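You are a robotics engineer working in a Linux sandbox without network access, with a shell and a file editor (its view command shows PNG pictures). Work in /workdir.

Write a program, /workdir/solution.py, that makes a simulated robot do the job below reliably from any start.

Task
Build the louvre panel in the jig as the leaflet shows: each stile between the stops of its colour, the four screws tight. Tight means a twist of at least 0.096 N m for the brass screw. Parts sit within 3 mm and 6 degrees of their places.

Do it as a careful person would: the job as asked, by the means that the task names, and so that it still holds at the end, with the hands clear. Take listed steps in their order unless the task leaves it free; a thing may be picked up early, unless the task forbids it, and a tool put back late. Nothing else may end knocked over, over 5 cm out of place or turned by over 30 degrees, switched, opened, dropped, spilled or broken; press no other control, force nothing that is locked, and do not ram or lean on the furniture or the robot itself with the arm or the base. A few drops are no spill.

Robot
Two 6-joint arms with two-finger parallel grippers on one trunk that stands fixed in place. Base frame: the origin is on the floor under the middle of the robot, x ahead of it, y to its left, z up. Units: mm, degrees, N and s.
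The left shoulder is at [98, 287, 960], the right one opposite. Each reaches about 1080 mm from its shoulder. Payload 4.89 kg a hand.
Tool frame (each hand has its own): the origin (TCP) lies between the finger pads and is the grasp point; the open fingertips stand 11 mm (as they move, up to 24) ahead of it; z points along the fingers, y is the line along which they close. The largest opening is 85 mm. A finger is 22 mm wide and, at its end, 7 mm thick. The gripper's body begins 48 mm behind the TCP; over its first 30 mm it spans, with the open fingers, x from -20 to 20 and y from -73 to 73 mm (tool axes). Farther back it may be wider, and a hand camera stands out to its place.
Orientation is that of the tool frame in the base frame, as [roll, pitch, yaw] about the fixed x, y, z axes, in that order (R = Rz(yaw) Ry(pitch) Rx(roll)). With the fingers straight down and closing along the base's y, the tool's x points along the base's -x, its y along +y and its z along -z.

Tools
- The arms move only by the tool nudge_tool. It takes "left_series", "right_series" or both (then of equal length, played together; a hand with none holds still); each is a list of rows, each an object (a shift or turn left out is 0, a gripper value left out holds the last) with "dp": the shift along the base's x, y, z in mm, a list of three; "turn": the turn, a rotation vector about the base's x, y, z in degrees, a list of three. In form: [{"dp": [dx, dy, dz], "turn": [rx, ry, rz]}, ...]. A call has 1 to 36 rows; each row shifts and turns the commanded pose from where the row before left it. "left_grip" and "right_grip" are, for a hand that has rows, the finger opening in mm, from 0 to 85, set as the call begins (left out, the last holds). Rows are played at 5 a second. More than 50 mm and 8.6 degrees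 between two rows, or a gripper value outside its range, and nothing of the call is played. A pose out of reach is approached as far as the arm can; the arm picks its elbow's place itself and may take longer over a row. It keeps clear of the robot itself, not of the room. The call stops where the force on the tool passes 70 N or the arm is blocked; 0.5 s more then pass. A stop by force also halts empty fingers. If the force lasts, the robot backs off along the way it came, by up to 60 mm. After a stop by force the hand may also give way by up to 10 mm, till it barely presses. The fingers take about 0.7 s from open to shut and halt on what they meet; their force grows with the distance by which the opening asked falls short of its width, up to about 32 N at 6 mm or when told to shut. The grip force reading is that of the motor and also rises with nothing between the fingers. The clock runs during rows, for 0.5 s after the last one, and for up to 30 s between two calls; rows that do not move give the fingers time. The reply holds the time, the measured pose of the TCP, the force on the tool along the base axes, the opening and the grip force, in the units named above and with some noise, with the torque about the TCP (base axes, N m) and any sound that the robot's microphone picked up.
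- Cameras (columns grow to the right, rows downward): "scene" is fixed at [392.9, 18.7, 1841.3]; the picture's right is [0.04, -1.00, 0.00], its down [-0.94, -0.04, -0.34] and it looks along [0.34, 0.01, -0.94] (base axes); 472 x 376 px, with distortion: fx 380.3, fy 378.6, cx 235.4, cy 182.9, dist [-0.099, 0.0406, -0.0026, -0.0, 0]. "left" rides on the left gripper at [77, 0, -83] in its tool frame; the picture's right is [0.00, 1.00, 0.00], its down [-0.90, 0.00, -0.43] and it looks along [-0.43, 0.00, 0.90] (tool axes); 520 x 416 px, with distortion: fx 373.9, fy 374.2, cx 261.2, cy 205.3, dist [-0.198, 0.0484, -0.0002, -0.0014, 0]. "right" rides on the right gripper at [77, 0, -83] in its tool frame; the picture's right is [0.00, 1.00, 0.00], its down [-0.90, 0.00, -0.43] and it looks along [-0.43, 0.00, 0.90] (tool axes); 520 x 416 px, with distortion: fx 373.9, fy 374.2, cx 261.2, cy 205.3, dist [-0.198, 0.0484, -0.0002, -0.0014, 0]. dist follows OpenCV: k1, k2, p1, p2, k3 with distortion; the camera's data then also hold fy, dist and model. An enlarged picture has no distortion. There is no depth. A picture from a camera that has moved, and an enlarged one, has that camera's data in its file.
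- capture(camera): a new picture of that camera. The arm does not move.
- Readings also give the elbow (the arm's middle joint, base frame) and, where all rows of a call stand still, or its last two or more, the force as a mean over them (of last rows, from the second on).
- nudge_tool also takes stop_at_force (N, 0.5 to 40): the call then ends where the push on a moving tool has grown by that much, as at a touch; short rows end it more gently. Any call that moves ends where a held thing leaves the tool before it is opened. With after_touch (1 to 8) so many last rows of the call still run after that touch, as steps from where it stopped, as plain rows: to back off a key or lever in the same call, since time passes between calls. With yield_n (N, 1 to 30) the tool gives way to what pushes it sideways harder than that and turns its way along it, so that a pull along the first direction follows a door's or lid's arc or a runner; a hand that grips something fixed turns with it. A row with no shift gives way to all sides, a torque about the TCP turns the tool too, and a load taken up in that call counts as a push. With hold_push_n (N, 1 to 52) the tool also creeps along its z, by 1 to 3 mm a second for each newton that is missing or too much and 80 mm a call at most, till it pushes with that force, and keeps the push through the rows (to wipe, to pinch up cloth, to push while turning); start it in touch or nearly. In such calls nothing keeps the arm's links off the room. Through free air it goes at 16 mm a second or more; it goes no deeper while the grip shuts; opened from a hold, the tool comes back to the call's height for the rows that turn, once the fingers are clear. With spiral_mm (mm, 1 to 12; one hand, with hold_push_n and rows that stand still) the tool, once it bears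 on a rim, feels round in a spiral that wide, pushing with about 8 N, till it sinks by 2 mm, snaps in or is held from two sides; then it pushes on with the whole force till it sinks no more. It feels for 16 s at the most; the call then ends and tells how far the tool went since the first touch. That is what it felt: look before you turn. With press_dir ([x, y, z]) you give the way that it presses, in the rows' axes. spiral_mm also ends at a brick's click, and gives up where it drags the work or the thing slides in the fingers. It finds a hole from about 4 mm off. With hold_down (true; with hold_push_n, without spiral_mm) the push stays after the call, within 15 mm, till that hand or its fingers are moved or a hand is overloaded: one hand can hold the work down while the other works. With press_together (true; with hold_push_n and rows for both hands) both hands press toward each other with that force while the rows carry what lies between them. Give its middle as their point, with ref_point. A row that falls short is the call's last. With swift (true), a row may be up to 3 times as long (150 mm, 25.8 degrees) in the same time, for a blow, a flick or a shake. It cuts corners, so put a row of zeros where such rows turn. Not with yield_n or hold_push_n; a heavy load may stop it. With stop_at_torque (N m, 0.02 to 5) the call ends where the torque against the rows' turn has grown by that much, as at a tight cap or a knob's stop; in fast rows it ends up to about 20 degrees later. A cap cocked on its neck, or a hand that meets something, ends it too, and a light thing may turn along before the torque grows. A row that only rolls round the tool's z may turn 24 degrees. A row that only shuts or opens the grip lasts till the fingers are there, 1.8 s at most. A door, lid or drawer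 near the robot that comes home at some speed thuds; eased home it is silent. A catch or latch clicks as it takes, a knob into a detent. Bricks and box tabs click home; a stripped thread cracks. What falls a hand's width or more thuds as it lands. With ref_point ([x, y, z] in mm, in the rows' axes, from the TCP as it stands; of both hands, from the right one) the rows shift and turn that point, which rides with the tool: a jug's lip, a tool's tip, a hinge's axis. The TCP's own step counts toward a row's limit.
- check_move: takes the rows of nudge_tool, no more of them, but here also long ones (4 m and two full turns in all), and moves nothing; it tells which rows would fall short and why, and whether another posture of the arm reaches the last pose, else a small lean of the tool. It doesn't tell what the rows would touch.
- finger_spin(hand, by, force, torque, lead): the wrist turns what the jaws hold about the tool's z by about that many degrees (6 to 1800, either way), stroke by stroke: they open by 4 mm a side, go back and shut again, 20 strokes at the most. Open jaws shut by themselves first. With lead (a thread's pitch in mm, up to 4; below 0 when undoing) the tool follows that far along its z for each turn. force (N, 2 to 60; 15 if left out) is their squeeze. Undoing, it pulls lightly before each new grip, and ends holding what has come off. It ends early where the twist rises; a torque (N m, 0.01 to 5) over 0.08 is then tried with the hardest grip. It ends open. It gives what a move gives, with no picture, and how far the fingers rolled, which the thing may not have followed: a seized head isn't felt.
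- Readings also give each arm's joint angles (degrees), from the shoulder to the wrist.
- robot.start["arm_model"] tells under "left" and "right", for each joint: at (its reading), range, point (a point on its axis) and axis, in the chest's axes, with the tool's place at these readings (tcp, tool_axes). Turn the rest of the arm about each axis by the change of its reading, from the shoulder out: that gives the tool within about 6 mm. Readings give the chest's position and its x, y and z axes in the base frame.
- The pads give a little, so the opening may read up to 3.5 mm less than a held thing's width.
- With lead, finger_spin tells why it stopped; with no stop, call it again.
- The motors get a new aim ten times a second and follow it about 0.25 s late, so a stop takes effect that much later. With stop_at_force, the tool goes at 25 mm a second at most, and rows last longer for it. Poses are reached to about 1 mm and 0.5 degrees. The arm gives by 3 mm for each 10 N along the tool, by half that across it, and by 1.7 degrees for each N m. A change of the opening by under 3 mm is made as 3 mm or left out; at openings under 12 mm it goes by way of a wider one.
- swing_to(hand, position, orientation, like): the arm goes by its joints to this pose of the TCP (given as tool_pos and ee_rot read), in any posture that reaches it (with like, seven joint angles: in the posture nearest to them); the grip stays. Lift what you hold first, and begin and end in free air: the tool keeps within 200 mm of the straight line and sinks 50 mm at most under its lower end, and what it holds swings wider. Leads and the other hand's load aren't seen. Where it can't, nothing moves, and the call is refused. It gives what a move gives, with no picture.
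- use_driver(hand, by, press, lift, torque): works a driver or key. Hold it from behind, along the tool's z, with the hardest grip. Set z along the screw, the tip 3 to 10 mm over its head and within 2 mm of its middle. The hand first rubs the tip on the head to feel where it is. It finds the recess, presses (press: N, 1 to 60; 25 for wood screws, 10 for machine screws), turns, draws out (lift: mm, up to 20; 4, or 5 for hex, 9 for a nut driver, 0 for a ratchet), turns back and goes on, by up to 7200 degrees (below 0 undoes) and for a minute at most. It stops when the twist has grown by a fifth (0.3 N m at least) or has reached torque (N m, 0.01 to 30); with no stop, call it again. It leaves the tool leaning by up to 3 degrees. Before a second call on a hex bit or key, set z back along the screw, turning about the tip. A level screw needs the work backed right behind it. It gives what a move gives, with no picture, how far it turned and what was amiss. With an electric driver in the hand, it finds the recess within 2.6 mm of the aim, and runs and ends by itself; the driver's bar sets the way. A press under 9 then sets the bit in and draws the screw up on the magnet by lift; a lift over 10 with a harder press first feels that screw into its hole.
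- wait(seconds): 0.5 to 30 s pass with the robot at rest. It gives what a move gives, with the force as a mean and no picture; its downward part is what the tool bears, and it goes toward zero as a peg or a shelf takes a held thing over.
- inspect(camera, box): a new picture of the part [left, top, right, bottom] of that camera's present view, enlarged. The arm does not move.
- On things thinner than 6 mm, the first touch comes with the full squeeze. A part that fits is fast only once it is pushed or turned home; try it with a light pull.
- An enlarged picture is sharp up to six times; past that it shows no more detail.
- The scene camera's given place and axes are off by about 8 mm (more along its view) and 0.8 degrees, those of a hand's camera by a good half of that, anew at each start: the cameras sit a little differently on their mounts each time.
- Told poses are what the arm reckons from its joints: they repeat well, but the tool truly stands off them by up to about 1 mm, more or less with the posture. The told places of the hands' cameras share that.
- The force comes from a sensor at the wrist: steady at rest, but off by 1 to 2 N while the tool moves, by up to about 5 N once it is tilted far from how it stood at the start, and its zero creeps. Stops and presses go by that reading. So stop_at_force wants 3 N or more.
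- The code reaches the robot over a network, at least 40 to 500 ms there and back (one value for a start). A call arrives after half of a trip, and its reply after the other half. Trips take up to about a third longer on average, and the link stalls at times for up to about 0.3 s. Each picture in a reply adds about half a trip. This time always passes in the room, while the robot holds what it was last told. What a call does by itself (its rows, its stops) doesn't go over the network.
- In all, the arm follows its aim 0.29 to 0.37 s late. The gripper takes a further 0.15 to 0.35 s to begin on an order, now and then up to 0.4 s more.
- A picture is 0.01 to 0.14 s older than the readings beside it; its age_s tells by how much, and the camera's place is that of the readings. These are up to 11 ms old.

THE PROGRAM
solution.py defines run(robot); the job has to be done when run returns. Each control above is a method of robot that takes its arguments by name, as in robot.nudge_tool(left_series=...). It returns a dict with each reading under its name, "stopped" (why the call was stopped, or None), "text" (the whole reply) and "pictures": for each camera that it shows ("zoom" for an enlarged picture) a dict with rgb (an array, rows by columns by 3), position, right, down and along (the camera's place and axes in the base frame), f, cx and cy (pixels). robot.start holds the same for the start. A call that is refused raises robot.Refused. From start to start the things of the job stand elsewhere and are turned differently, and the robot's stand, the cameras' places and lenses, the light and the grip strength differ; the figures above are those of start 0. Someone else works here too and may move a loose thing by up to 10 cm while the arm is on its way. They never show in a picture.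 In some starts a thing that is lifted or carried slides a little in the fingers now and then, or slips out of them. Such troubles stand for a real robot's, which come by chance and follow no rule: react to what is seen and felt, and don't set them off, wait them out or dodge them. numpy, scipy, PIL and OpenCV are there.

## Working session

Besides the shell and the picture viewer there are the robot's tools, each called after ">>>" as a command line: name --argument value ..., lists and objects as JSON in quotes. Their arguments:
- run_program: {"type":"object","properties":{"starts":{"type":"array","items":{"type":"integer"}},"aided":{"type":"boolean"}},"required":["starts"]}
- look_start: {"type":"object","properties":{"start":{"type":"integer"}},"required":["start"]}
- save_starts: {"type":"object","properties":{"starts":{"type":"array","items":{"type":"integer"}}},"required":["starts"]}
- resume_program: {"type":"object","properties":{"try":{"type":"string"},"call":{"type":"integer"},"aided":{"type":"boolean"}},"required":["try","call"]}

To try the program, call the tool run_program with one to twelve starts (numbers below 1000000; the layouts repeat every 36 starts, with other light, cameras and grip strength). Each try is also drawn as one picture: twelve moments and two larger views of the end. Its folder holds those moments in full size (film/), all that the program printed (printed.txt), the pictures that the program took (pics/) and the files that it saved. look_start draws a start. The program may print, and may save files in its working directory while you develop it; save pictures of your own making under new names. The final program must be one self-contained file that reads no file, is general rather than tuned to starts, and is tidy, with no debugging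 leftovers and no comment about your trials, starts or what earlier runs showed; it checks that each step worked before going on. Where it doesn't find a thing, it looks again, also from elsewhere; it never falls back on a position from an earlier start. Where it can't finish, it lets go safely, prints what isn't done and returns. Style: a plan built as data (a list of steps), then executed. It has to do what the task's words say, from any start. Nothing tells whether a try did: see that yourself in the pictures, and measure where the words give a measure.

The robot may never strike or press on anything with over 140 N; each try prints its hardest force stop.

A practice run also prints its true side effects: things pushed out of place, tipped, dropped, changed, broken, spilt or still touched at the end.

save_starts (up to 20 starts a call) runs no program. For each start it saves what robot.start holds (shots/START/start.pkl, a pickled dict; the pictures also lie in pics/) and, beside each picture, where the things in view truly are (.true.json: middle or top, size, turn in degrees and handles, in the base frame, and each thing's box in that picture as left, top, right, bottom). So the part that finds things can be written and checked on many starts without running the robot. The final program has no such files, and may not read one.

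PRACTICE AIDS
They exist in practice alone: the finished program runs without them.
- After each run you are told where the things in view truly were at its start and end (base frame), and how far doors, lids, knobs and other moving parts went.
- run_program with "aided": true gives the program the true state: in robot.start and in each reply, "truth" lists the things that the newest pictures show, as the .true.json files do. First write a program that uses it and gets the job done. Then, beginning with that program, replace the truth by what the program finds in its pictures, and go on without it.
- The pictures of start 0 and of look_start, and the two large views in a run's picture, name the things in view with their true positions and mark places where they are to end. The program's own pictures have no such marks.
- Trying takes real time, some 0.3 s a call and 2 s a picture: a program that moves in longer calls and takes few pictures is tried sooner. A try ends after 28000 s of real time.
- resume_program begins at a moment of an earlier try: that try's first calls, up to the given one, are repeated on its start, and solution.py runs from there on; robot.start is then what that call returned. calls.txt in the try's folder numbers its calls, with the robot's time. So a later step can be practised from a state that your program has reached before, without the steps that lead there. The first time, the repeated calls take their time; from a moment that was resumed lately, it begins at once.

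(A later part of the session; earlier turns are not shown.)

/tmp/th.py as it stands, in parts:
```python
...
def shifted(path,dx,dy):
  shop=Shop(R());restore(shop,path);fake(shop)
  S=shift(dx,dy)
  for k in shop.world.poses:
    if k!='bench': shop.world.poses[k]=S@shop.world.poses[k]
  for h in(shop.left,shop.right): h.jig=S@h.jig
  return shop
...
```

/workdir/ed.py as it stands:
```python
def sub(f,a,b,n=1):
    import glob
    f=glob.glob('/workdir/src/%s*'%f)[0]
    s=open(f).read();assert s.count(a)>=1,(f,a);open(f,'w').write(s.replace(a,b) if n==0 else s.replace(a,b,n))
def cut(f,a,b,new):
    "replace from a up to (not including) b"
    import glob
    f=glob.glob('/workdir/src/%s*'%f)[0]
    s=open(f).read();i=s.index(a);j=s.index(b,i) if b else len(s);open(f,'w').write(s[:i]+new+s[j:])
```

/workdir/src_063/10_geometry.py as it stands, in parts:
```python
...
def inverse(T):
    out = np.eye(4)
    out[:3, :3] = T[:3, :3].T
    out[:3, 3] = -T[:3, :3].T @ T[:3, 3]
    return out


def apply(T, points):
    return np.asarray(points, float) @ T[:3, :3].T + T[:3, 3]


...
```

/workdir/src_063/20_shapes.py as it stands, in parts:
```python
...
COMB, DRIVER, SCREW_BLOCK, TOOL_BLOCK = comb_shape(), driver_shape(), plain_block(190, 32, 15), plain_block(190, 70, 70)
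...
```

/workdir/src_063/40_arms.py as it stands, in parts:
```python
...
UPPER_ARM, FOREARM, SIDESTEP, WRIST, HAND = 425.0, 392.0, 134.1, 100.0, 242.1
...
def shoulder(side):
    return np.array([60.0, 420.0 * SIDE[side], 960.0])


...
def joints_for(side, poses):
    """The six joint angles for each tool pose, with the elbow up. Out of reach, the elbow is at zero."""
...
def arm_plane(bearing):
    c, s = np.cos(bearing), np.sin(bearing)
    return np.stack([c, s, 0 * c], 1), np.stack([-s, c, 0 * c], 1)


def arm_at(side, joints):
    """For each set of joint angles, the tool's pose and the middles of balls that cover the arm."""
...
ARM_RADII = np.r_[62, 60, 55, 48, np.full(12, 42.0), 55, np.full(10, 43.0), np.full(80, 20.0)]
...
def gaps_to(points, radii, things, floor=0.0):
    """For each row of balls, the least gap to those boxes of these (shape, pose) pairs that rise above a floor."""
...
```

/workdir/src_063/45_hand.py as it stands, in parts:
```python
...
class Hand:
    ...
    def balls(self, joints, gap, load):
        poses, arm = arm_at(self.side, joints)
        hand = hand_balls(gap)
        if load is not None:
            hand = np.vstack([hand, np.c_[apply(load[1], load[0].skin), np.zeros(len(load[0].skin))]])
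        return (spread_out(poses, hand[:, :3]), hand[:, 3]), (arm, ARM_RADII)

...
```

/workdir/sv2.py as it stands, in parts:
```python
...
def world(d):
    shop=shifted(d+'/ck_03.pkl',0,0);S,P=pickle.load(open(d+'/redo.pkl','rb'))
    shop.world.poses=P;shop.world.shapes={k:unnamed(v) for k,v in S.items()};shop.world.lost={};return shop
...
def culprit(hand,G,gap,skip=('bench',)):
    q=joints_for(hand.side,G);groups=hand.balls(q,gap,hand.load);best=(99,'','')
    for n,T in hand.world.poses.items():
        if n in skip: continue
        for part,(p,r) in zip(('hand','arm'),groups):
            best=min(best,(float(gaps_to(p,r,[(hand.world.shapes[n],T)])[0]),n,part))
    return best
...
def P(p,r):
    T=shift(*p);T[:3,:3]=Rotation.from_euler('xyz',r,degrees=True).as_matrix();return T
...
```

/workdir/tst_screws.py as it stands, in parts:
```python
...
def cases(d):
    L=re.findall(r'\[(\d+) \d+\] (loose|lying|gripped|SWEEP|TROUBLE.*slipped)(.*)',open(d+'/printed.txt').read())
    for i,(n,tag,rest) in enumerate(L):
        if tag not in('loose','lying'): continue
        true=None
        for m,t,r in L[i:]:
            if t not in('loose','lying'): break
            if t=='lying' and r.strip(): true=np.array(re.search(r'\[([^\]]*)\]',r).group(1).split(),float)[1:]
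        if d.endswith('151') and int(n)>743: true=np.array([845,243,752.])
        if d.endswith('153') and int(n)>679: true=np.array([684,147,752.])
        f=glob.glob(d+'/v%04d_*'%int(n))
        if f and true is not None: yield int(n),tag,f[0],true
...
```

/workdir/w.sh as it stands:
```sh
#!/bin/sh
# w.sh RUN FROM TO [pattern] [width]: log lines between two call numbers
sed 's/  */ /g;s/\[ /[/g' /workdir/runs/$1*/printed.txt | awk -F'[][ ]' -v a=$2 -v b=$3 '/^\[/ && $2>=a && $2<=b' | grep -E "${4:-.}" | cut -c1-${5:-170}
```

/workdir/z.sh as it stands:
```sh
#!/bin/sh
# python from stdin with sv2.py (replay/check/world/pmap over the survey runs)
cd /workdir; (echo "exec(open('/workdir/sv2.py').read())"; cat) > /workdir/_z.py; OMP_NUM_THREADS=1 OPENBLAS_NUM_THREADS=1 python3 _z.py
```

```bash
cd /workdir && cat src/40_arms.py | sed -n 1,109p; grep -n "^def " sv2.py th.py sv.py; sed -n '/^def culprit/,/^def /p' sv2.py
```

```text
# ---------------------------------------------------------------- reach and clearance

SIDE = {"left": 1, "right": -1}
UPPER_ARM, FOREARM, SIDESTEP, WRIST, HAND = 425.0, 392.0, 134.1, 100.0, 242.1
JOINT_LOW = np.array([-160, -85, 9, -60, 25, -171])  # the joints' ranges, less a margin


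def joint_high(gap):
    """The ranges' other ends. The wider the fingers are open, the sooner they meet the forearm."""
    return np.array([160, 105, 150, 200, 157 - gap / 7, 171])


def shoulder(side):
    return np.array([60.0, 420.0 * SIDE[side], 960.0])


def heading(side, point):
    """The direction in which an arm reaches out to a point."""
    return np.degrees(np.arctan2(*(point[:2] - shoulder(side)[:2])[::-1]))


def joints_for(side, poses):
    """The six joint angles for each tool pose, with the elbow up. Out of reach, the elbow is at zero."""
    m, poses = SIDE[side], np.reshape(poses, (-1, 4, 4))
    z = poses[:, :3, 2]
    wrist = poses[:, :3, 3] - HAND * z - shoulder(side)
    radius = np.maximum(np.hypot(wrist[:, 0], wrist[:, 1]), SIDESTEP)
    bearing = np.arctan2(wrist[:, 1], wrist[:, 0]) + m * np.arcsin(SIDESTEP / radius)
    out, across = arm_plane(bearing)
    axis = np.cross(z, across)
    axis /= np.maximum(np.linalg.norm(axis, axis=1, keepdims=True), 1e-9)
    ahead, up = np.sum((wrist - WRIST * axis) * out, 1), (wrist - WRIST * axis)[:, 2]
    elbow = np.arccos(np.clip((ahead ** 2 + up ** 2 - UPPER_ARM ** 2 - FOREARM ** 2) / (2 * UPPER_ARM * FOREARM), -1, 1))
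    lift = np.arctan2(ahead, up) - np.arctan2(FOREARM * np.sin(elbow), UPPER_ARM + FOREARM * np.cos(elbow))
    dip = np.arctan2(-axis[:, 2], np.sum(axis * out, 1))
    swing = np.pi / 2 + m * np.arcsin(np.clip(np.sum(z * across, 1), -1, 1))
    roll = -m * np.arctan2(np.sum(poses[:, :3, 1] * axis, 1), -np.sum(poses[:, :3, 0] * axis, 1))
    return np.degrees(np.stack([-m * bearing, lift, elbow, lift + elbow - dip, swing, roll], 1))


def sweep_of(change):
    """A measure of how far these changes of the joint angles move the hand."""
    return np.abs(change * [1, 1, 1, 0.5, 0.5, 0.3]).max(-1)


def arm_plane(bearing):
    c, s = np.cos(bearing), np.sin(bearing)
    return np.stack([c, s, 0 * c], 1), np.stack([-s, c, 0 * c], 1)


def arm_at(side, joints):
    """For each set of joint angles, the tool's pose and the middles of balls that cover the arm."""
    m, up = SIDE[side], np.array([0.0, 0.0, 1.0])
    q = np.radians(np.reshape(joints, (-1, 6))).T[:, :, None]
    out, across = arm_plane(-m * q[0, :, 0])
    bend, dip = q[1] + q[2], q[1] + q[2] - q[3]
    elbow = shoulder(side) + UPPER_ARM * (np.sin(q[1]) * out + np.cos(q[1]) * up) - m * 7 * across
    knuckle = elbow + FOREARM * (np.sin(bend) * out + np.cos(bend) * up)
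    axis = np.cos(dip) * out - np.sin(dip) * up
    corner = knuckle - m * (SIDESTEP - 7) * across
    wrist = corner + WRIST * axis
    z = np.sin(q[4]) * np.cross(across, axis) - m * np.cos(q[4]) * across
    x = -np.cos(q[5]) * axis - m * np.sin(q[5]) * np.cross(axis, z)
    poses = np.tile(np.eye(4), (len(z), 1, 1))
    poses[:, :3] = np.stack([x, np.cross(z, x), z, wrist + HAND * z], 2)
    links = [(elbow, knuckle, 17), (knuckle - m * 60 * across, corner, 4), (corner - 20 * axis, wrist, 6)]
    drum = [knuckle + 20 * k * across + (49 if abs(k) == 2 else 46) * (np.cos(a) * out + np.sin(a) * up)
            for k in range(-2, 3) for a in (np.arange(16) + k / 2) * np.pi / 8]
    return poses, np.stack([a + (b - a) * k for a, b, n in links for k in np.linspace(0, 1, n)] + drum, 1)


ARM_RADII = np.r_[62, 60, 55, 48, np.full(12, 42.0), 55, np.full(10, 43.0), np.full(80, 20.0)]


def hand_balls(gap):
    """Balls (x, y, z, radius) that cover the hand at this opening, in the tool frame."""
    tip, half = fingertip(gap), gap / 2
    balls = [(0, 0, z, 44) for z in range(-135, -271, -27)]
    balls += [(28 * np.cos(a), 28 * np.sin(a), -108, 15) for a in np.arange(8) * np.pi / 4]
    balls += [(-45, 0, -95, 19), (-45, 0, -114, 19), (83, 0, -101, 27), (55, 0, -120, 14)]
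    for s in (-1, 1):
        balls += [(x, s * (half + 3.75), tip - 3.75 - 7 * k, 3.75) for x in (-7.25, 0, 7.25) for k in range(5)]
        balls += [(x, s * (half + y), tip - back, 4) for x in (-3, 3) for y, back in ((6, 14), (9, 22), (10, 30))]
        balls += [(x, s * (half + y), tip - 1.5, 1.5) for x in (-9.7, 9.7) for y in (1.3, 5.7)]
        balls += [(0, s * (half + 9), tip - 45, 9)]
        balls += [(x, s * y, z, 8) for x in (-13, 13) for y, z in np.linspace((half + 8, tip - 44.5), (13 + gap / 12, -68), 5)]
        knee, hip = np.array([half + 27, tip - 50]), np.array([53 + 0.14 * gap, -62 - 0.3 * gap])
        balls += [(x, s * y, z, 11) for x in (-5, 5) for y, z in np.linspace(knee, hip, 4)]
        balls += [(0, s * 14, -68, 21), (0, s * 30, -80, 21)]
    return np.array(balls, float)


def gaps_to(points, radii, things, floor=0.0):
    """For each row of balls, the least gap to those boxes of these (shape, pose) pairs that rise above a floor."""
    least = np.full(len(points), 99.0)
    low, high = points.min(1) - radii.max(), points.max(1) + radii.max()
    for shape, T in things:
        corners = apply(T, list(itertools.product(*zip(shape.low.min(0), shape.high.max(0)))))
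        rows = np.all((low < corners.max(0) + 40) & (high > corners.min(0) - 40), 1)
        if rows.any():
            local = apply(inverse(T), points[rows]).astype(np.float32)
            for middle, half in zip(np.float32(shape.high + shape.low) / 2, np.float32(shape.high - shape.low) / 2):
                if T[2] @ (*middle, 1) + np.abs(T[2, :3]) @ half > floor:
                    beyond = np.abs(local - middle) - half
                    gap = np.linalg.norm(np.maximum(beyond, 0), axis=2) + np.minimum(beyond.max(2), 0) - radii
                    least[rows] = np.minimum(least[rows], gap.min(1))
    return least
sv2.py:5:def pic(path):
sv2.py:7:def replay(d,quiet=True):
sv2.py:25:def check(d):
sv2.py:36:def world(d):
sv2.py:39:def pmap(f,items):
sv2.py:42:def built(d):
sv2.py:50:def quiet():
sv2.py:53:def by(n): return [d for d in surveys() if d.endswith('start%d'%n)][0]
sv2.py:54:def culprit(hand,G,gap,skip=('bench',)):
sv2.py:62:def P(p,r):
sv2.py:64:def at_call(run,n,side):
th.py:6:def fake(shop):
th.py:13:def shifted(path,dx,dy):
sv.py:2:def surveys(): return sorted([d for d in glob.glob('/workdir/runs/*') if glob.glob(d+'/truth.pkl')],key=lambda d:int(d.split('start')[1]))
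sv.py:3:def true_things(d):
sv.py:9:def raw_views(d,side,a,b,tint=None):
def culprit(hand,G,gap,skip=('bench',)):
    q=joints_for(hand.side,G);groups=hand.balls(q,gap,hand.load);best=(99,'','')
    for n,T in hand.world.poses.items():
        if n in skip: continue
        for part,(p,r) in zip(('hand','arm'),groups):
            best=min(best,(float(gaps_to(p,r,[(hand.world.shapes[n],T)])[0]),n,part))
    return best
import re
def P(p,r):
```

```bash
cd /workdir && ./w.sh 063_start315 0 660 'driver|tool block' 200; grep -n "DRIVER" -A12 src/20_shapes.py | sed -n 1,50p; ./z.sh <<'E'
shop=shifted('runs/063_start315/ck_18.pkl',0,0);h=shop.left
for p,r in (([955.5,311.4,825],[-179.8,-6,-105.1]),([955.3,311.4,773.5],[-179.8,-6,-105.1]),([955.3,311.4,765],[-179.8,-6,-105.1]),([955.3,311.4,759],[-179.8,-6,-105.1]),([958.4,310.7,772.5],[-178.9,-5.7,-105.3])):
    G=P(p,r);print(joints_for('left',G),culprit(h,G,9))
q=joints_for('left',P([955.3,311.4,773.5],[-179.8,-6,-105.1]));B=arm_at('left',q)[1][0]
print(B[14:27]); T=shop.world.poses['driver'];print(T[:3,3],shop.world.poses['hand driver'][:3,3])
g=[gaps_to(B[k][None,None],ARM_RADII[k:k+1],[(DRIVER,T)])[0] for k in range(len(B))];print(np.argsort(g)[:5],np.sort(g)[:5])
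E
```

```text
[57 90] found driver <[771.9 473.2 966.3] r[-0.4 -0. -158.9]>
[57 90] tool block 0.93 <[732.4 460.1 740. ] r[0. 0. 21.1]>
234:COMB, DRIVER, SCREW_BLOCK, TOOL_BLOCK = comb_shape(), driver_shape(), plain_block(190, 32, 15), plain_block(190, 70, 70)
235-SCREW = Turned([(1.8, -12), (2.4, -11), (2.4, 8.1), (4.65, 8.15), (4.65, 10.7), (3.7, 12)], 2.5)
236-TIP = Turned([(0.7, 0), (2.9, 6), (3, 60)], 4.0)  # the driver's bit
237-HOLE = ring(3)  # in a bead
[[-3.2  71.88 21.54 91.72 84.24 71.63]] (48.82170486450195, 'screw block', 'hand')
[[-3.2  73.72 25.37 97.39 84.24 71.63]] (9.833974838256836, 'driver', 'arm')
[[-3.2  74.16 25.73 98.19 84.24 71.63]] (5.429914474487305, 'driver', 'arm')
[[-3.2  74.48 25.95 98.73 84.24 71.63]] (2.653165817260742, 'driver', 'arm')
[[-3.14 73.61 25.97 98.82 84.25 71.57]] (7.908473968505859, 'driver', 'arm')
[[ 805.87  454.68 1024.98]
 [ 830.03  456.03 1021.11]
 [ 854.18  457.38 1017.24]
 [ 857.53  397.47 1017.24]
 [ 858.78  375.14 1017.24]
 [ 860.03  352.81 1017.24]
 [ 861.28  330.47 1017.24]
 [ 841.32  329.36 1017.83]
 [ 865.27  330.7  1017.12]
 [ 889.22  332.04 1016.41]
 [ 913.17  333.38 1015.7 ]
 [ 937.12  334.71 1014.98]
 [ 961.08  336.05 1014.27]]
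[771.89 473.24 966.28] [692.26 444.65 740.  ]
[ 69  84 100  85  68] [ 9.83 12.28 13.6  14.37 16.35]
```

```bash
cd /workdir; grep -H LEANT runs/*/printed.txt | sed -E 's/runs\///; s/\/printed.txt//; s/the left forearm leant on something, up to/LF/' | awk '{k=$1; sub(/:.*/,"",k); c[k]++; if (c[k]<=3) print}' | cut -c1-170; sed -n '/^def driver_shape/,/^def /p' src/20_shapes.py; sed -n '/^def at_call/,$p' sv2.py; ls runs | grep -E '^04[0-3]|^038'
```

```text
039_start105:[745 1549] LEANT ['LF 5 N'] <[1010.   273.5  794.5] r[-179.5  -48.6   26.1]>
039_start105:[750 1555] LEANT ['LF 4 N'] <[1008.2  272.8  768.2] r[-179.5  -48.6   26.1]>
039_start105:[751 1558] LEANT ['LF 4 N'] <[1008.4  272.3  763.4] r[-179.7  -48.6   26.2]>
040_start88:[100 208] LEANT ['LF 9 N'] <[ 558.1  -16.4 1157.7] r[-180.     0.2 -104.2]>
040_start88:[101 210] LEANT ['LF 30 N'] <[ 565.5   24.8 1156.3] r[ 179.9   -1.4 -104.3]>
040_start88:[102 213] LEANT ['LF 30 N'] <[ 443.3   90.8 1080.8] r[-180.    27.7 -117.2]>
041_start88:[82 154] LEANT ['LF 5 N'] <[ 371.    68.6 1247.1] r[-180.    -0.1 -104. ]>
041_start88:[85 164] LEANT ['LF 9 N'] <[ 428.7   71.2 1222.6] r[-180.     0.2 -104. ]>
041_start88:[88 174] LEANT ['LF 6 N'] <[ 480.8   57.1 1198.8] r[-180.     0.1 -103.6]>
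042_start105:[747 1523] LEANT ['LF 12 N'] <[642.9 384.  866.1] r[ 179.2  -38.8 -170.2]>
042_start105:[749 1528] LEANT ['LF 22 N'] <[628.7 288.2 864.1] r[-179.4  -39.3 -179.7]>
042_start105:[784 1574] LEANT ['LF 17 N'] <[936.2 429.6 979.5] r[ 180.    35.9 -170.7]>
057_start203:[638 1168] LEANT LF 22 N <[927.6 188.5 764.7] r[-179.4  -51.8  -58.4]>
057_start203:[639 1170] LEANT LF 22 N <[927.6 187.7 765.2] r[-178.9  -51.9  -58.9]>
057_start203:[640 1171] LEANT LF 14 N <[926.9 188.8 775.5] r[-179.4  -51.8  -58.5]>
057_start207:[687 1208] LEANT LF 15 N <[952.4 387.9 773.4] r[179.9 -27.9  88.9]>
057_start207:[688 1210] LEANT LF 15 N <[952.1 388.4 765.6] r[-179.9  -27.9   88.9]>
061_start308:[653 1216] LEANT LF 7 N <[1027.1  271.6  795.7] r[179.5 -43.6  42.6]>
061_start308:[659 1222] LEANT LF 4 N <[1027.5  268.3  769.6] r[179.2 -43.   42.7]>
063_start315:[673 1207] LEANT LF 52 N <[958.4 310.7 772.5] r[-178.9   -5.7 -105.3]>
063_start315:[674 1209] LEANT LF 53 N <[958.  311.  772.5] r[-178.9   -5.8 -104.8]>
063_start315:[675 1210] LEANT LF 52 N <[954.8 312.1 819. ] r[-179.8   -6.1 -104.7]>
def driver_shape():
    """The electric driver, upright, with the middle of the cross on its top at the origin."""
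    edges = []
    for s in (-1, 1):
        edges += loop([(21 * s, -13, -94), (21 * s, 13, -94), (21 * s, 13, -30), (21 * s, -13, -30)])
        for swap in (slice(None), slice(None, None, -1)):
            strokes = [((1.1 * s, t * 1.1), (1.1 * s, t * 5)) for t in (-1, 1)] + [((5 * s, -1.1), (5 * s, 1.1))]
            edges += [((*a[swap], 0), (*b[swap], 0)) for a, b in strokes]
    boxes = [[(-21, 21), (-21, 21), (-108, 0)], [(-13, 13), (-34, 34), (-146, -108)], [(-3, 3), (-3, 3), (-BIT, -146)]]
    return Rounded(edges, boxes, piece=6.0)


def fingertip(gap):
def at_call(run,n,side):
    "(pose, gap) of a hand after the last nudge up to call n"
    l=[l for l in open(glob.glob('/workdir/runs/%s*'%run)[0]+'/replies.txt') if int(l[1:l.index(']')])<=n][-1]
    g=lambda k:eval(re.search(side+'_'+k+r': (\[.*?\]|[\d.]+)',l).group(1))
    return P(g('tool_pos'),g('ee_rot')),g('finger_gap')
038_start105
040_start88
041_start88
042_start105
043_start73
```

```bash
cd /workdir && cat > /tmp/k.py <<'E'
def frame(q):
    m=1;q=np.radians(q);out,across=(a[0] for a in arm_plane(np.array([-m*q[0]])));up=np.array([0,0,1.])
    bend=q[1]+q[2];elbow=shoulder('left')+UPPER_ARM*(np.sin(q[1])*out+np.cos(q[1])*up)-7*across
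    along=np.sin(bend)*out+np.cos(bend)*up;K=np.eye(4);K[:3,0]=along;K[:3,1]=across;K[:3,2]=np.cross(along,across);K[:3,3]=elbow+FOREARM*along
    return K
EV=[('039_start105',745,[1010,273.5,794.5],[-179.5,-48.6,26.1]),('042_start105',747,[642.9,384,866.1],[179.2,-38.8,-170.2]),('042_start105',749,[628.7,288.2,864.1],[-179.4,-39.3,-179.7]),('042_start105',784,[936.2,429.6,979.5],[180,35.9,-170.7]),
('057_start203',638,[927.6,188.5,764.7],[-179.4,-51.8,-58.4]),('057_start203',640,[926.9,188.8,775.5],[-179.4,-51.8,-58.5]),('057_start207',687,[952.4,387.9,773.4],[179.9,-27.9,88.9]),('061_start308',653,[1027.1,271.6,795.7],[179.5,-43.6,42.6]),('061_start308',659,[1027.5,268.3,769.6],[179.2,-43,42.7]),('063_start315',673,[958.4,310.7,772.5],[-178.9,-5.7,-105.3])]
for run,n,p,r in EV:
    fs=[f for f in sorted(glob.glob('runs/%s/ck_*.pkl'%run)) if ck(f)['calls']<=n] or [f for f in sorted(glob.glob('runs/035_start105/ck_*.pkl')) if ck(f)['calls']<=700]
    shop=shifted(fs[-1],0,0);h=shop.left;G=P(p,r);q=joints_for('left',G)[0];K=frame(q)
    print(run,n,q.round(),culprit(h,G,9))
    for name in('driver','hand driver'):
        T=shop.world.poses[name]; top=T[:3,3] if name=='driver' else apply(T,(0,0,196))
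        c=apply(T,[(x,y,0) for x in(-21,21) for y in(-21,21)]) if name=='driver' else []
        pts,rad=h.balls(q[None],9,None)[1]
        print('    ',name,'room %.1f'%gaps_to(pts,rad,[(shop.world.shapes[name],T)])[0],'top in knuckle',apply(inverse(K),top).round(),*(apply(inverse(K),a).round() for a in c))
E
./z.sh < /tmp/k.py
```

```text
Traceback (most recent call last):
  File "/workdir/_z.py", line 10, in <module>
    fs=[f for f in sorted(glob.glob('runs/%s/ck_*.pkl'%run)) if ck(f)['calls']<=n] or [f for f in sorted(glob.glob('runs/035_start105/ck_*.pkl')) if ck(f)['calls']<=700]
                                                                ^^
NameError: name 'ck' is not defined
```

```bash
cd /workdir && sed -i '1i ck=lambda f:pickle.load(open(f,"rb"))' /tmp/k.py && ./z.sh < /tmp/k.py
```

```text
039_start105 745 [   7.   72.   50.  165.  114. -157.] (-8.48153018951416, 'hand driver', 'arm')
     driver room 14.0 top in knuckle [-12. 109.  87.] [-20.  81.  82.] [-36. 119.  72.] [ 12. 100. 102.] [ -4. 137.  92.]
     hand driver room -8.5 top in knuckle [-60.  74.  22.]
042_start105 747 [-9. 42. 72. 75. 91.  0.] (-23.46733570098877, 'hand driver', 'hand')
     driver room 50.9 top in knuckle [ 178. -111.  -87.] [ 162. -135.  -94.] [156. -94. -96.] [ 200. -128.  -77.] [194. -87. -80.]
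     hand driver room 99.0 top in knuckle [ 115. -123. -148.]
042_start105 749 [-0. 42. 72. 75. 89. -0.] (60.41172790527344, 'hand driver', 'hand')
     driver room 99.0 top in knuckle [185.  12. -80.] [173. -15. -86.] [160.  25. -91.] [209.  -1. -70.] [196.  38. -75.]
     hand driver room 99.0 top in knuckle [ 124.  -14. -140.]
042_start105 784 [ -9.  42.  72. 150.  90.  -0.] (-17.298828125, 'wall', 'arm')
     driver room 99.0 top in knuckle [ 178. -110.  -86.] [ 162. -135.  -93.] [155. -93. -96.] [ 200. -128.  -77.] [193. -86. -79.]
     hand driver room 99.0 top in knuckle [ 114. -123. -147.]
057_start203 638 [ -5.  66.  68. 164.  46. 130.] (-1.8627243041992188, 'tool block', 'arm')
     driver room 77.4 top in knuckle [ 53.  60. 192.] [ 48.  31. 187.] [ 32.  67. 173.] [ 74.  52. 212.] [ 58.  88. 197.]
     hand driver room 9.4 top in knuckle [ 21.  17. 120.]
057_start203 640 [ -5.  65.  68. 163.  46. 130.] (8.270492553710938, 'tool block', 'arm')
     driver room 77.9 top in knuckle [ 63.  59. 184.] [ 58.  30. 179.] [ 42.  66. 165.] [ 84.  52. 204.] [ 68.  88. 189.]
     hand driver room 9.9 top in knuckle [ 30.  16. 112.]
057_start207 687 [  1.  74.  28. 103. 118. -90.] (-1.6592941284179688, 'driver', 'arm')
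     driver room -1.7 top in knuckle [-74.  68. -38.] [-63.  95. -35.] [-47.  56. -32.] [-101.   80.  -44.] [-85.  41. -41.]
     hand driver room 42.1 top in knuckle [-144.   38.  -85.]
061_start308 653 [   8.   78.   31.  140.  122. -138.] (6.123756408691406, 'hand driver', 'arm')
     driver room 25.8 top in knuckle [-21. 119.  42.] [-27.  90.  40.] [-49. 125.  33.] [  6. 114.  52.] [-16. 148.  44.]
     hand driver room 6.1 top in knuckle [-79.  72. -10.]
061_start308 659 [   8.   81.   30.  141.  121. -138.] (7.577503204345703, 'hand driver', 'arm')
     driver room 25.2 top in knuckle [-31. 120.  64.] [-37.  91.  62.] [-59. 126.  54.] [ -4. 115.  74.] [-26. 149.  66.]
     hand driver room 7.6 top in knuckle [-88.  73.  11.]
063_start315 673 [-3. 74. 26. 99. 84. 72.] (7.908473968505859, 'driver', 'arm')
     driver room 7.9 top in knuckle [-71.  21. -61.] [-58.  48. -59.] [-45.   8. -57.] [-97.  35. -65.] [-85.  -5. -64.]
     hand driver room 58.7 top in knuckle [-146.   -3. -104.]
```

```bash
cd /workdir && for r in 038_start105 040_start88 041_start88 042_start105; do echo == $r; grep -v "^ *$" runs/$r/printed.txt | grep -v "found\|calibrated\|refit\|leaflet" | cut -c1-200 | head -32; done
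```

```text
== 038_start105
0 0 64 [-0.7 -0.3 64.2] ['the left forearm leant on something, up to 5 N'] ['the left forearm leant on something, up to 5 N']
0 -20 62 [ -0.6 -21.1  61.7] ['the left forearm leant on something, up to 8 N'] ['the left forearm leant on something, up to 8 N']
0 -40 54 [ -0.7 -40.7  53.1] ['the left forearm leant on something, up to 6 N'] ['the left forearm leant on something, up to 6 N']
0 -55 32 [ -1.1 -55.4  30.5] ['the left forearm leant on something, up to 4 N'] ['the left forearm leant on something, up to 4 N']
0 -70 26 [ -0.9 -70.2  23.5] [] []
0 -85 26 [ -1.3 -86.3  24. ] [] []
0 25 64 [-1.2 24.1 63. ] ['the left forearm leant on something, up to 5 N'] ['the left forearm leant on something, up to 5 N']
0 50 66 [-0.9 48.5 63.6] ['the left forearm leant on something, up to 4 N'] ['the left forearm leant on something, up to 4 N']
0 75 38 [-1.6 74.2 36.7] ['the left forearm leant on something, up to 11 N'] ['the left forearm leant on something, up to 11 N']
-25 0 64 [-26.1  -1.2  63.8] ['the left forearm leant on something, up to 11 N'] ['the left forearm leant on something, up to 11 N']
-45 0 58 [-46.   -0.9  56.9] ['the left forearm leant on something, up to 8 N'] ['the left forearm leant on something, up to 8 N']
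-25 -40 50 [-25.8 -40.1  48.4] ['the left forearm leant on something, up to 6 N'] ['the left forearm leant on something, up to 6 N']
['stopped', 'text', 'clock', 'left_tool_pos', 'left_ee_rot', 'left_ft_force', 'left_torque', 'left_finger_gap', 'left_gripper_force', 'left_joint angles', 'left_elbow', 'right_tool_pos', 'right_ee_rot
== 040_start88
[68 120] grasp red stile 0.00 30.00 40.00 <[-0.   0.  16.7] r[180.   0. 180.]>
[75 134] gripped 30.00 [-0.21  0.37  0.67] [-0.2  -0.29 -0.4   0.1  -0.1  -0.17]
[79 138] load 30.00 1.00 0.99 [-0.02 -0.02  0.4   0.02  0.24  0.1 ]
[82 146] arm [14.  41.8 72.3 75.2 89.9  0.1] [ 333.17  344.68 1276.83] [ 680.37  258.11 1116.76] [ 0.4  -0.1   0.91]
[85 161] POKE 300 0 False 90.52 []
[89 175] POKE 220 0 False 89.42 []
[93 189] POKE 150 0 False 90.94 []
[97 202] POKE 100 0 False 92.28 []
[100 208] LEANT ['the left forearm leant on something, up to 9 N'] <[ 558.1  -16.4 1157.7] r[-180.     0.2 -104.2]>
[100 208] POKE 60 0 True 160.72 ['the left forearm leant on something, up to 9 N']
[101 210] LEANT ['the left forearm leant on something, up to 30 N'] <[ 565.5   24.8 1156.3] r[ 179.9   -1.4 -104.3]>
[102 213] LEANT ['the left forearm leant on something, up to 30 N'] <[ 443.3   90.8 1080.8] r[-180.    27.7 -117.2]>
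[104 223] POKE 150 -30 False 29.76 []
[108 236] POKE 100 -30 False 31.24 []
[112 251] POKE 220 -30 False 52.90 []
[116 261] POKE 150 30 False 77.63 []
== 041_start88
[68 120] grasp red stile 1.56 30.00 40.00 <[-70.    0.   16.7] r[180.   0. 180.]>
[73 131] gripped 30.00 [0.35 0.33 0.42] [ 0.12  0.44  0.3   0.1   0.1  -0.05]
[77 135] load 30.00 0.95 0.87 [-0.18 -0.02  0.48 -0.03  0.08 -0.12]
[80 144] arm [14.  41.9 72.1 75.1 90.   0.3] [ 333.7   344.54 1276.33] [ 681.18  257.91 1116.89] [ 0.39 -0.1   0.91]
[82 154] LEANT ['the left forearm leant on something, up to 5 N'] <[ 371.    68.6 1247.1] r[-180.    -0.1 -104. ]>
[82 154] POKE 280 0 True 54.01 ['the left forearm leant on something, up to 5 N']
[85 164] LEANT ['the left forearm leant on something, up to 9 N'] <[ 428.7   71.2 1222.6] r[-180.     0.2 -104. ]>
[85 164] POKE 220 0 True 37.45 ['the left forearm leant on something, up to 9 N']
[88 174] LEANT ['the left forearm leant on something, up to 6 N'] <[ 480.8   57.1 1198.8] r[-180.     0.1 -103.6]>
[88 174] POKE 160 0 True 38.56 ['the left forearm leant on something, up to 6 N']
[91 184] LEANT ['the left forearm leant on something, up to 6 N'] <[ 521.4   46.4 1179.1] r[ 179.9   -0.2 -103.9]>
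[91 184] POKE 115 0 True 39.20 ['the left forearm leant on something, up to 6 N']
[94 196] LEANT ['the left forearm leant on something, up to 7 N'] <[ 483.4   71.5 1086.4] r[ 179.7   22.8 -114.8]>
[94 196] POKE 115 -25 True 39.53 ['the left forearm leant on something, up to 7 N']
[97 206] LEANT ['the left forearm leant on something, up to 8 N'] <[ 444.1   82.5 1103.9] r[-179.7   22.7 -114.5]>
[97 206] POKE 160 -25 True 38.76 ['the left forearm leant on something, up to 8 N']
[100 217] LEANT ['the left forearm leant on something, up to 9 N'] <[ 391.2   96.3 1128.7] r[ 179.9   22.6 -114.6]>
[100 217] POKE 220 -25 True 38.07 ['the left forearm leant on something, up to 9 N']
[103 225] POKE 160 25 False 73.23 ['right hand out of reach, approached as far as the arm can: row 8 (row 8: joint 3 at its en']
== 042_start105
[709 1474] WALL True 581.30 [0.57 2.32 0.13] <[ 828.1 -100.5  752. ] r[ 0.   0.  -0.2]>
[747 1523] LEANT ['the left forearm leant on something, up to 12 N'] <[642.9 384.  866.1] r[ 179.2  -38.8 -170.2]>
[748 1525] KNUCKLE [-9.5 42.  71.8 74.9 90.6  0.2] [ 695.38  519.23 1117.65] [ 341.64  460.03 1275.84]
[749 1528] LEANT ['the left forearm leant on something, up to 22 N'] <[628.7 288.2 864.1] r[-179.4  -39.3 -179.7]>
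[784 1574] LEANT ['the left forearm leant on something, up to 17 N'] <[936.2 429.6 979.5] r[ 180.    35.9 -170.7]>
[785 1575] KNUCKLE [ -9.5  42.   71.9 149.8  89.8  -0.2] [ 695.11  519.18 1117.02] [ 341.64  460.03 1275.84]
[786 1580] LEANT ['the left forearm leant on something, up to 20 N'] <[925.6 288.8 979.7] r[ 179.8   35.9 -179.6]>
[814 1616] LEANT ['the left forearm leant on something, up to 23 N'] <[772.9 384.4 883.3] r[-179.9  -34.5 -172.1]>
[815 1618] KNUCKLE [-8.  59.5 36.  60.7 89.8 -0.2] [ 810.    518.34 1138.13] [ 423.6   464.03 1175.7 ]
[816 1622] LEANT ['the left forearm leant on something, up to 26 N'] <[762.7 290.5 881.8] r[-179.8  -35.  -179.9]>
```

```bash
cd /workdir && python3 - <<'E'
from ed import *
sub('40','ARM_RADII = np.r_[62, 60, 55, 48, np.full(12, 42.0), 55,','ARM_RADII = np.r_[62, 60, 58, 56, 56, 50, np.full(6, 42.0), 60, 62, 62, 62, 55,')
E
(./z.sh < sim_b.py > /tmp/simb.txt 2>&1 &) ; ./w.sh 063_start307 170 460 '' 150 | grep -v "fallen\|found\|offset" | cut -c1-150 | awk 'NR<45 || /TROUBLE|DONE|grasp|MISS|set down/'
```

```text
[173 352] gripped 30.00 [-0.14 -0.01 0.68] [-0.3 -0.23 0.6 -0.29 0.12 0.03]
[176 356] weight rail 2 1.59 0.05
[177 363] STOP nudge_tool stopped in row 29 (right hand): the held thing left the tool; the commanded pose is now the measured one
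[179 365] TROUBLE fit the right rail the rail 2 has slipped out of the right hand None None
[200 398] HUNT rail 2 [857.26 -201.44 770. ] <[856.9 -201. 759.1] r[0.3 0.3 -15.2]>
[203 406] refit rail 2 1.00 1.00 <[857.4 -200.7 757.6] r[0.3 0.3 -15.2]> [0.52 0.3 -1.55 -0.04 0.02 -0.02]
[203 406] grasp rail 2 0.60 30.00 40.00 <[-0. 0. 16.7] r[180. 0. 180.]>
[207 414] refit rail 2 0.99 0.93 <[856.9 -201. 758.1] r[-0. -0.1 -15.4]> [-0.58 -0.35 0.08 -0.05 -0.11 -0.12]
[210 422] gripped 30.00 [0. 0.44 1.05] [-0.97 0.03 -0. -0.22 -0.04 0.06]
[213 426] weight rail 2 1.52 0.12
[216 430] load 30.00 0.96 0.87 [-0.49 -0.04 -0.18 0.05 0.17 0.03]
[220 436] down False [0.3 0.1 -0.3] [0.01 -0.01 0.04] [0.69 -0.68 39.47 0.05 0.27 -0.08]
[221 439] down True [-1.1 0.3 -0.1] [-0.04 -0.05 0.03] [0.19 -0.88 34.87 0.04 0.07 -0.08]
[222 441] down True [-0.3 0. 0.5] [0.04 -0.11 0.03] [-0.01 -0.78 34.57 0.14 -0.13 -0.18]
[226 446] load 30.00 0.90 0.74 [-2.06 -0.05 0.29 0.06 -0.48 -0.06]
[227 449] down False [-0.1 0.2 -0.3] [-0.02 0. 0.01] [0.42 0.55 39.5 0.2 -0.01 0.25]
[228 452] down True [0.1 0.2 0.8] [0. 0.02 0.01] [0.02 0.75 35.8 0.1 -0.51 0.25]
[229 454] down True [0. -0.3 0.9] [0.04 -0.01 -0.02] [0.02 0.75 35.7 0. -0.51 0.35]
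[233 458] load 30.00 0.95 0.88 [-0.69 0.04 -0.16 0.02 0.09 0.03]
[236 464] down False [0.2 0.5 0. ] [-0.11 0.02 0.04] [-0.18 0.46 39.18 0.02 0.08 -0.12]
[237 467] down True [0.1 0.5 1.2] [-0.1 -0.06 0.04] [0.42 0.16 35.88 0.12 -0.12 -0.22]
[238 469] down True [0.2 0.2 1.9] [-0.06 -0.07 0.02] [0.02 0.16 35.48 0.12 -0.42 -0.22]
[242 474] load 30.00 0.95 0.89 [-0.16 0.03 -0.13 0.04 0.15 0.02]
[246 480] down False [0.4 0.4 -0.2] [0. 0. 0.] [-0.1 -0.04 39.34 0.06 -0.08 0.3 ]
[247 484] down True [-0.3 0.2 1.5] [0.01 -0.18 -0.01] [0.7 -0.04 35.34 0.16 -0.28 0.3 ]
[248 485] down True [-0.2 0.1 1.5] [0.04 -0.18 0. ] [0.9 -0.04 35.24 0.16 -0.28 0.3 ]
[252 490] load 30.00 0.91 0.84 [2.79 -0.05 -0.73 0.04 0.83 -0.06]
[254 494] down False [0.2 -0.2 -0.2] [0.02 -0.14 0.03] [-0.09 0.22 38.93 0.09 0.36 -0.26]
[255 498] down True [-0.2 -0.2 0.7] [0.01 -0.12 0.03] [0.01 -0.08 33.53 0.19 0.26 -0.26]
[256 500] down True [0. -0.1 1. ] [0.03 -0.14 0.03] [-0.29 -0.08 33.13 0.19 0.16 -0.26]
[260 504] load 30.00 0.90 0.70 [-2.52 0.05 0.8 0.04 -1.08 0.04]
[262 509] down False [0.9 0.6 0. ] [0. 0.14 0.02] [0.56 -0.27 39.18 0.23 -0.02 -0.22]
[263 512] down True [0. 0.4 1.7] [0.02 -0.09 0.01] [1.16 -0.27 35.98 0.23 -0.22 -0.22]
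[264 514] down True [0.1 0.1 0.4] [0.08 0. 0.03] [0.66 -0.27 35.58 0.23 -0.62 -0.22]
[268 519] load 30.00 0.96 0.89 [2.6 0.05 -0.1 0.07 0. 0.02]
[270 523] down False [0.2 0. -0.4] [0.09 -0.08 0. ] [0.45 0.22 37.94 -0.2 -0.12 0.3 ]
[271 526] down True [0.6 0.4 1. ] [0.06 -0.06 0.01] [0.35 0.82 35.44 -0.2 -0.02 0.3 ]
[272 528] down True [0.3 0.1 1.3] [0.08 -0.06 0. ] [0.65 0.72 35.04 -0.2 0.08 0.3 ]
[276 532] load 30.00 0.92 0.78 [-1.68 -0.01 0.1 -0.01 0.13 -0. ]
[278 536] down False [0.3 0.5 -0.3] [-0.09 0.1 -0.02] [0.52 -0.28 39.02 0.3 0.12 -0.21]
[279 540] down True [0. 0.7 0.3] [-0.11 0.01 -0.02] [1.02 -0.28 35.42 0.3 -0.28 -0.21]
[280 542] down True [0.3 -0.4 2.2] [0.02 -0.05 -0.02] [1.12 -0.28 35.72 0.3 -0.08 -0.21]
[282 543] TROUBLE fit the right rail the rail 2 does not go down into its place None None
[285 548] grasp rail 2 0.00 30.00 40.00 <[-0. 0. 23.7] r[180. 0. 180.]>
[285 548] grasp rail 2 0.00 30.00 40.00 <[-0. 0. 23.7] r[180. 0. 180.]>
[285 548] grasp rail 2 0.00 30.00 40.00 <[-0. 0. 23.7] r[180. 0. 180.]>
[288 559] set down rail 2 [0.1 0.5 1.2] <[828.6 -21.5 770. ] r[-0. -0.1 90. ]>
[302 587] grasp rail 2 0.00 30.00 40.00 <[-0. 0. 16.7] r[180. 0. 180.]>
[385 733] TROUBLE fit the right rail the rail 2 does not go down into its place None None
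[388 738] grasp rail 2 0.00 30.00 40.00 <[-0. 0. 23.7] r[180. 0. 180.]>
[388 738] grasp rail 2 0.00 30.00 40.00 <[-0. 0. 23.7] r[180. 0. 180.]>
[388 738] grasp rail 2 0.00 30.00 40.00 <[-0. 0. 23.7] r[180. 0. 180.]>
[391 749] set down rail 2 [0.1 -0.2 1.3] <[828.6 -22.3 769.7] r[-0.4 0. 90.1]>
[414 793] grasp rail 2 0.00 30.00 40.00 <[-0. 0. 16.7] r[180. 0. 180.]>
```

```bash
cd /workdir; tail -30 /tmp/simb.txt | cut -c1-200; ps aux | grep -c "python" ; wc src/*
```

```text
5
    16    103    625 src/00_head.py
    90    354   2413 src/10_geometry.py
   237   1716  11306 src/20_shapes.py
   231   1570  12291 src/30_vision.py
   252   1821  14001 src/35_finding.py
   109    955   5891 src/40_arms.py
   282   1742  14435 src/45_hand.py
   182   1312  10652 src/50_shop.py
   394   2530  19311 src/55_woodwork.py
   154    980   7329 src/60_slats.py
   370   2906  20739 src/70_screws.py
   183   1250   9579 src/80_driver.py
    71    298   2665 src/90_plan.py
  2571  17537 131237 total
```

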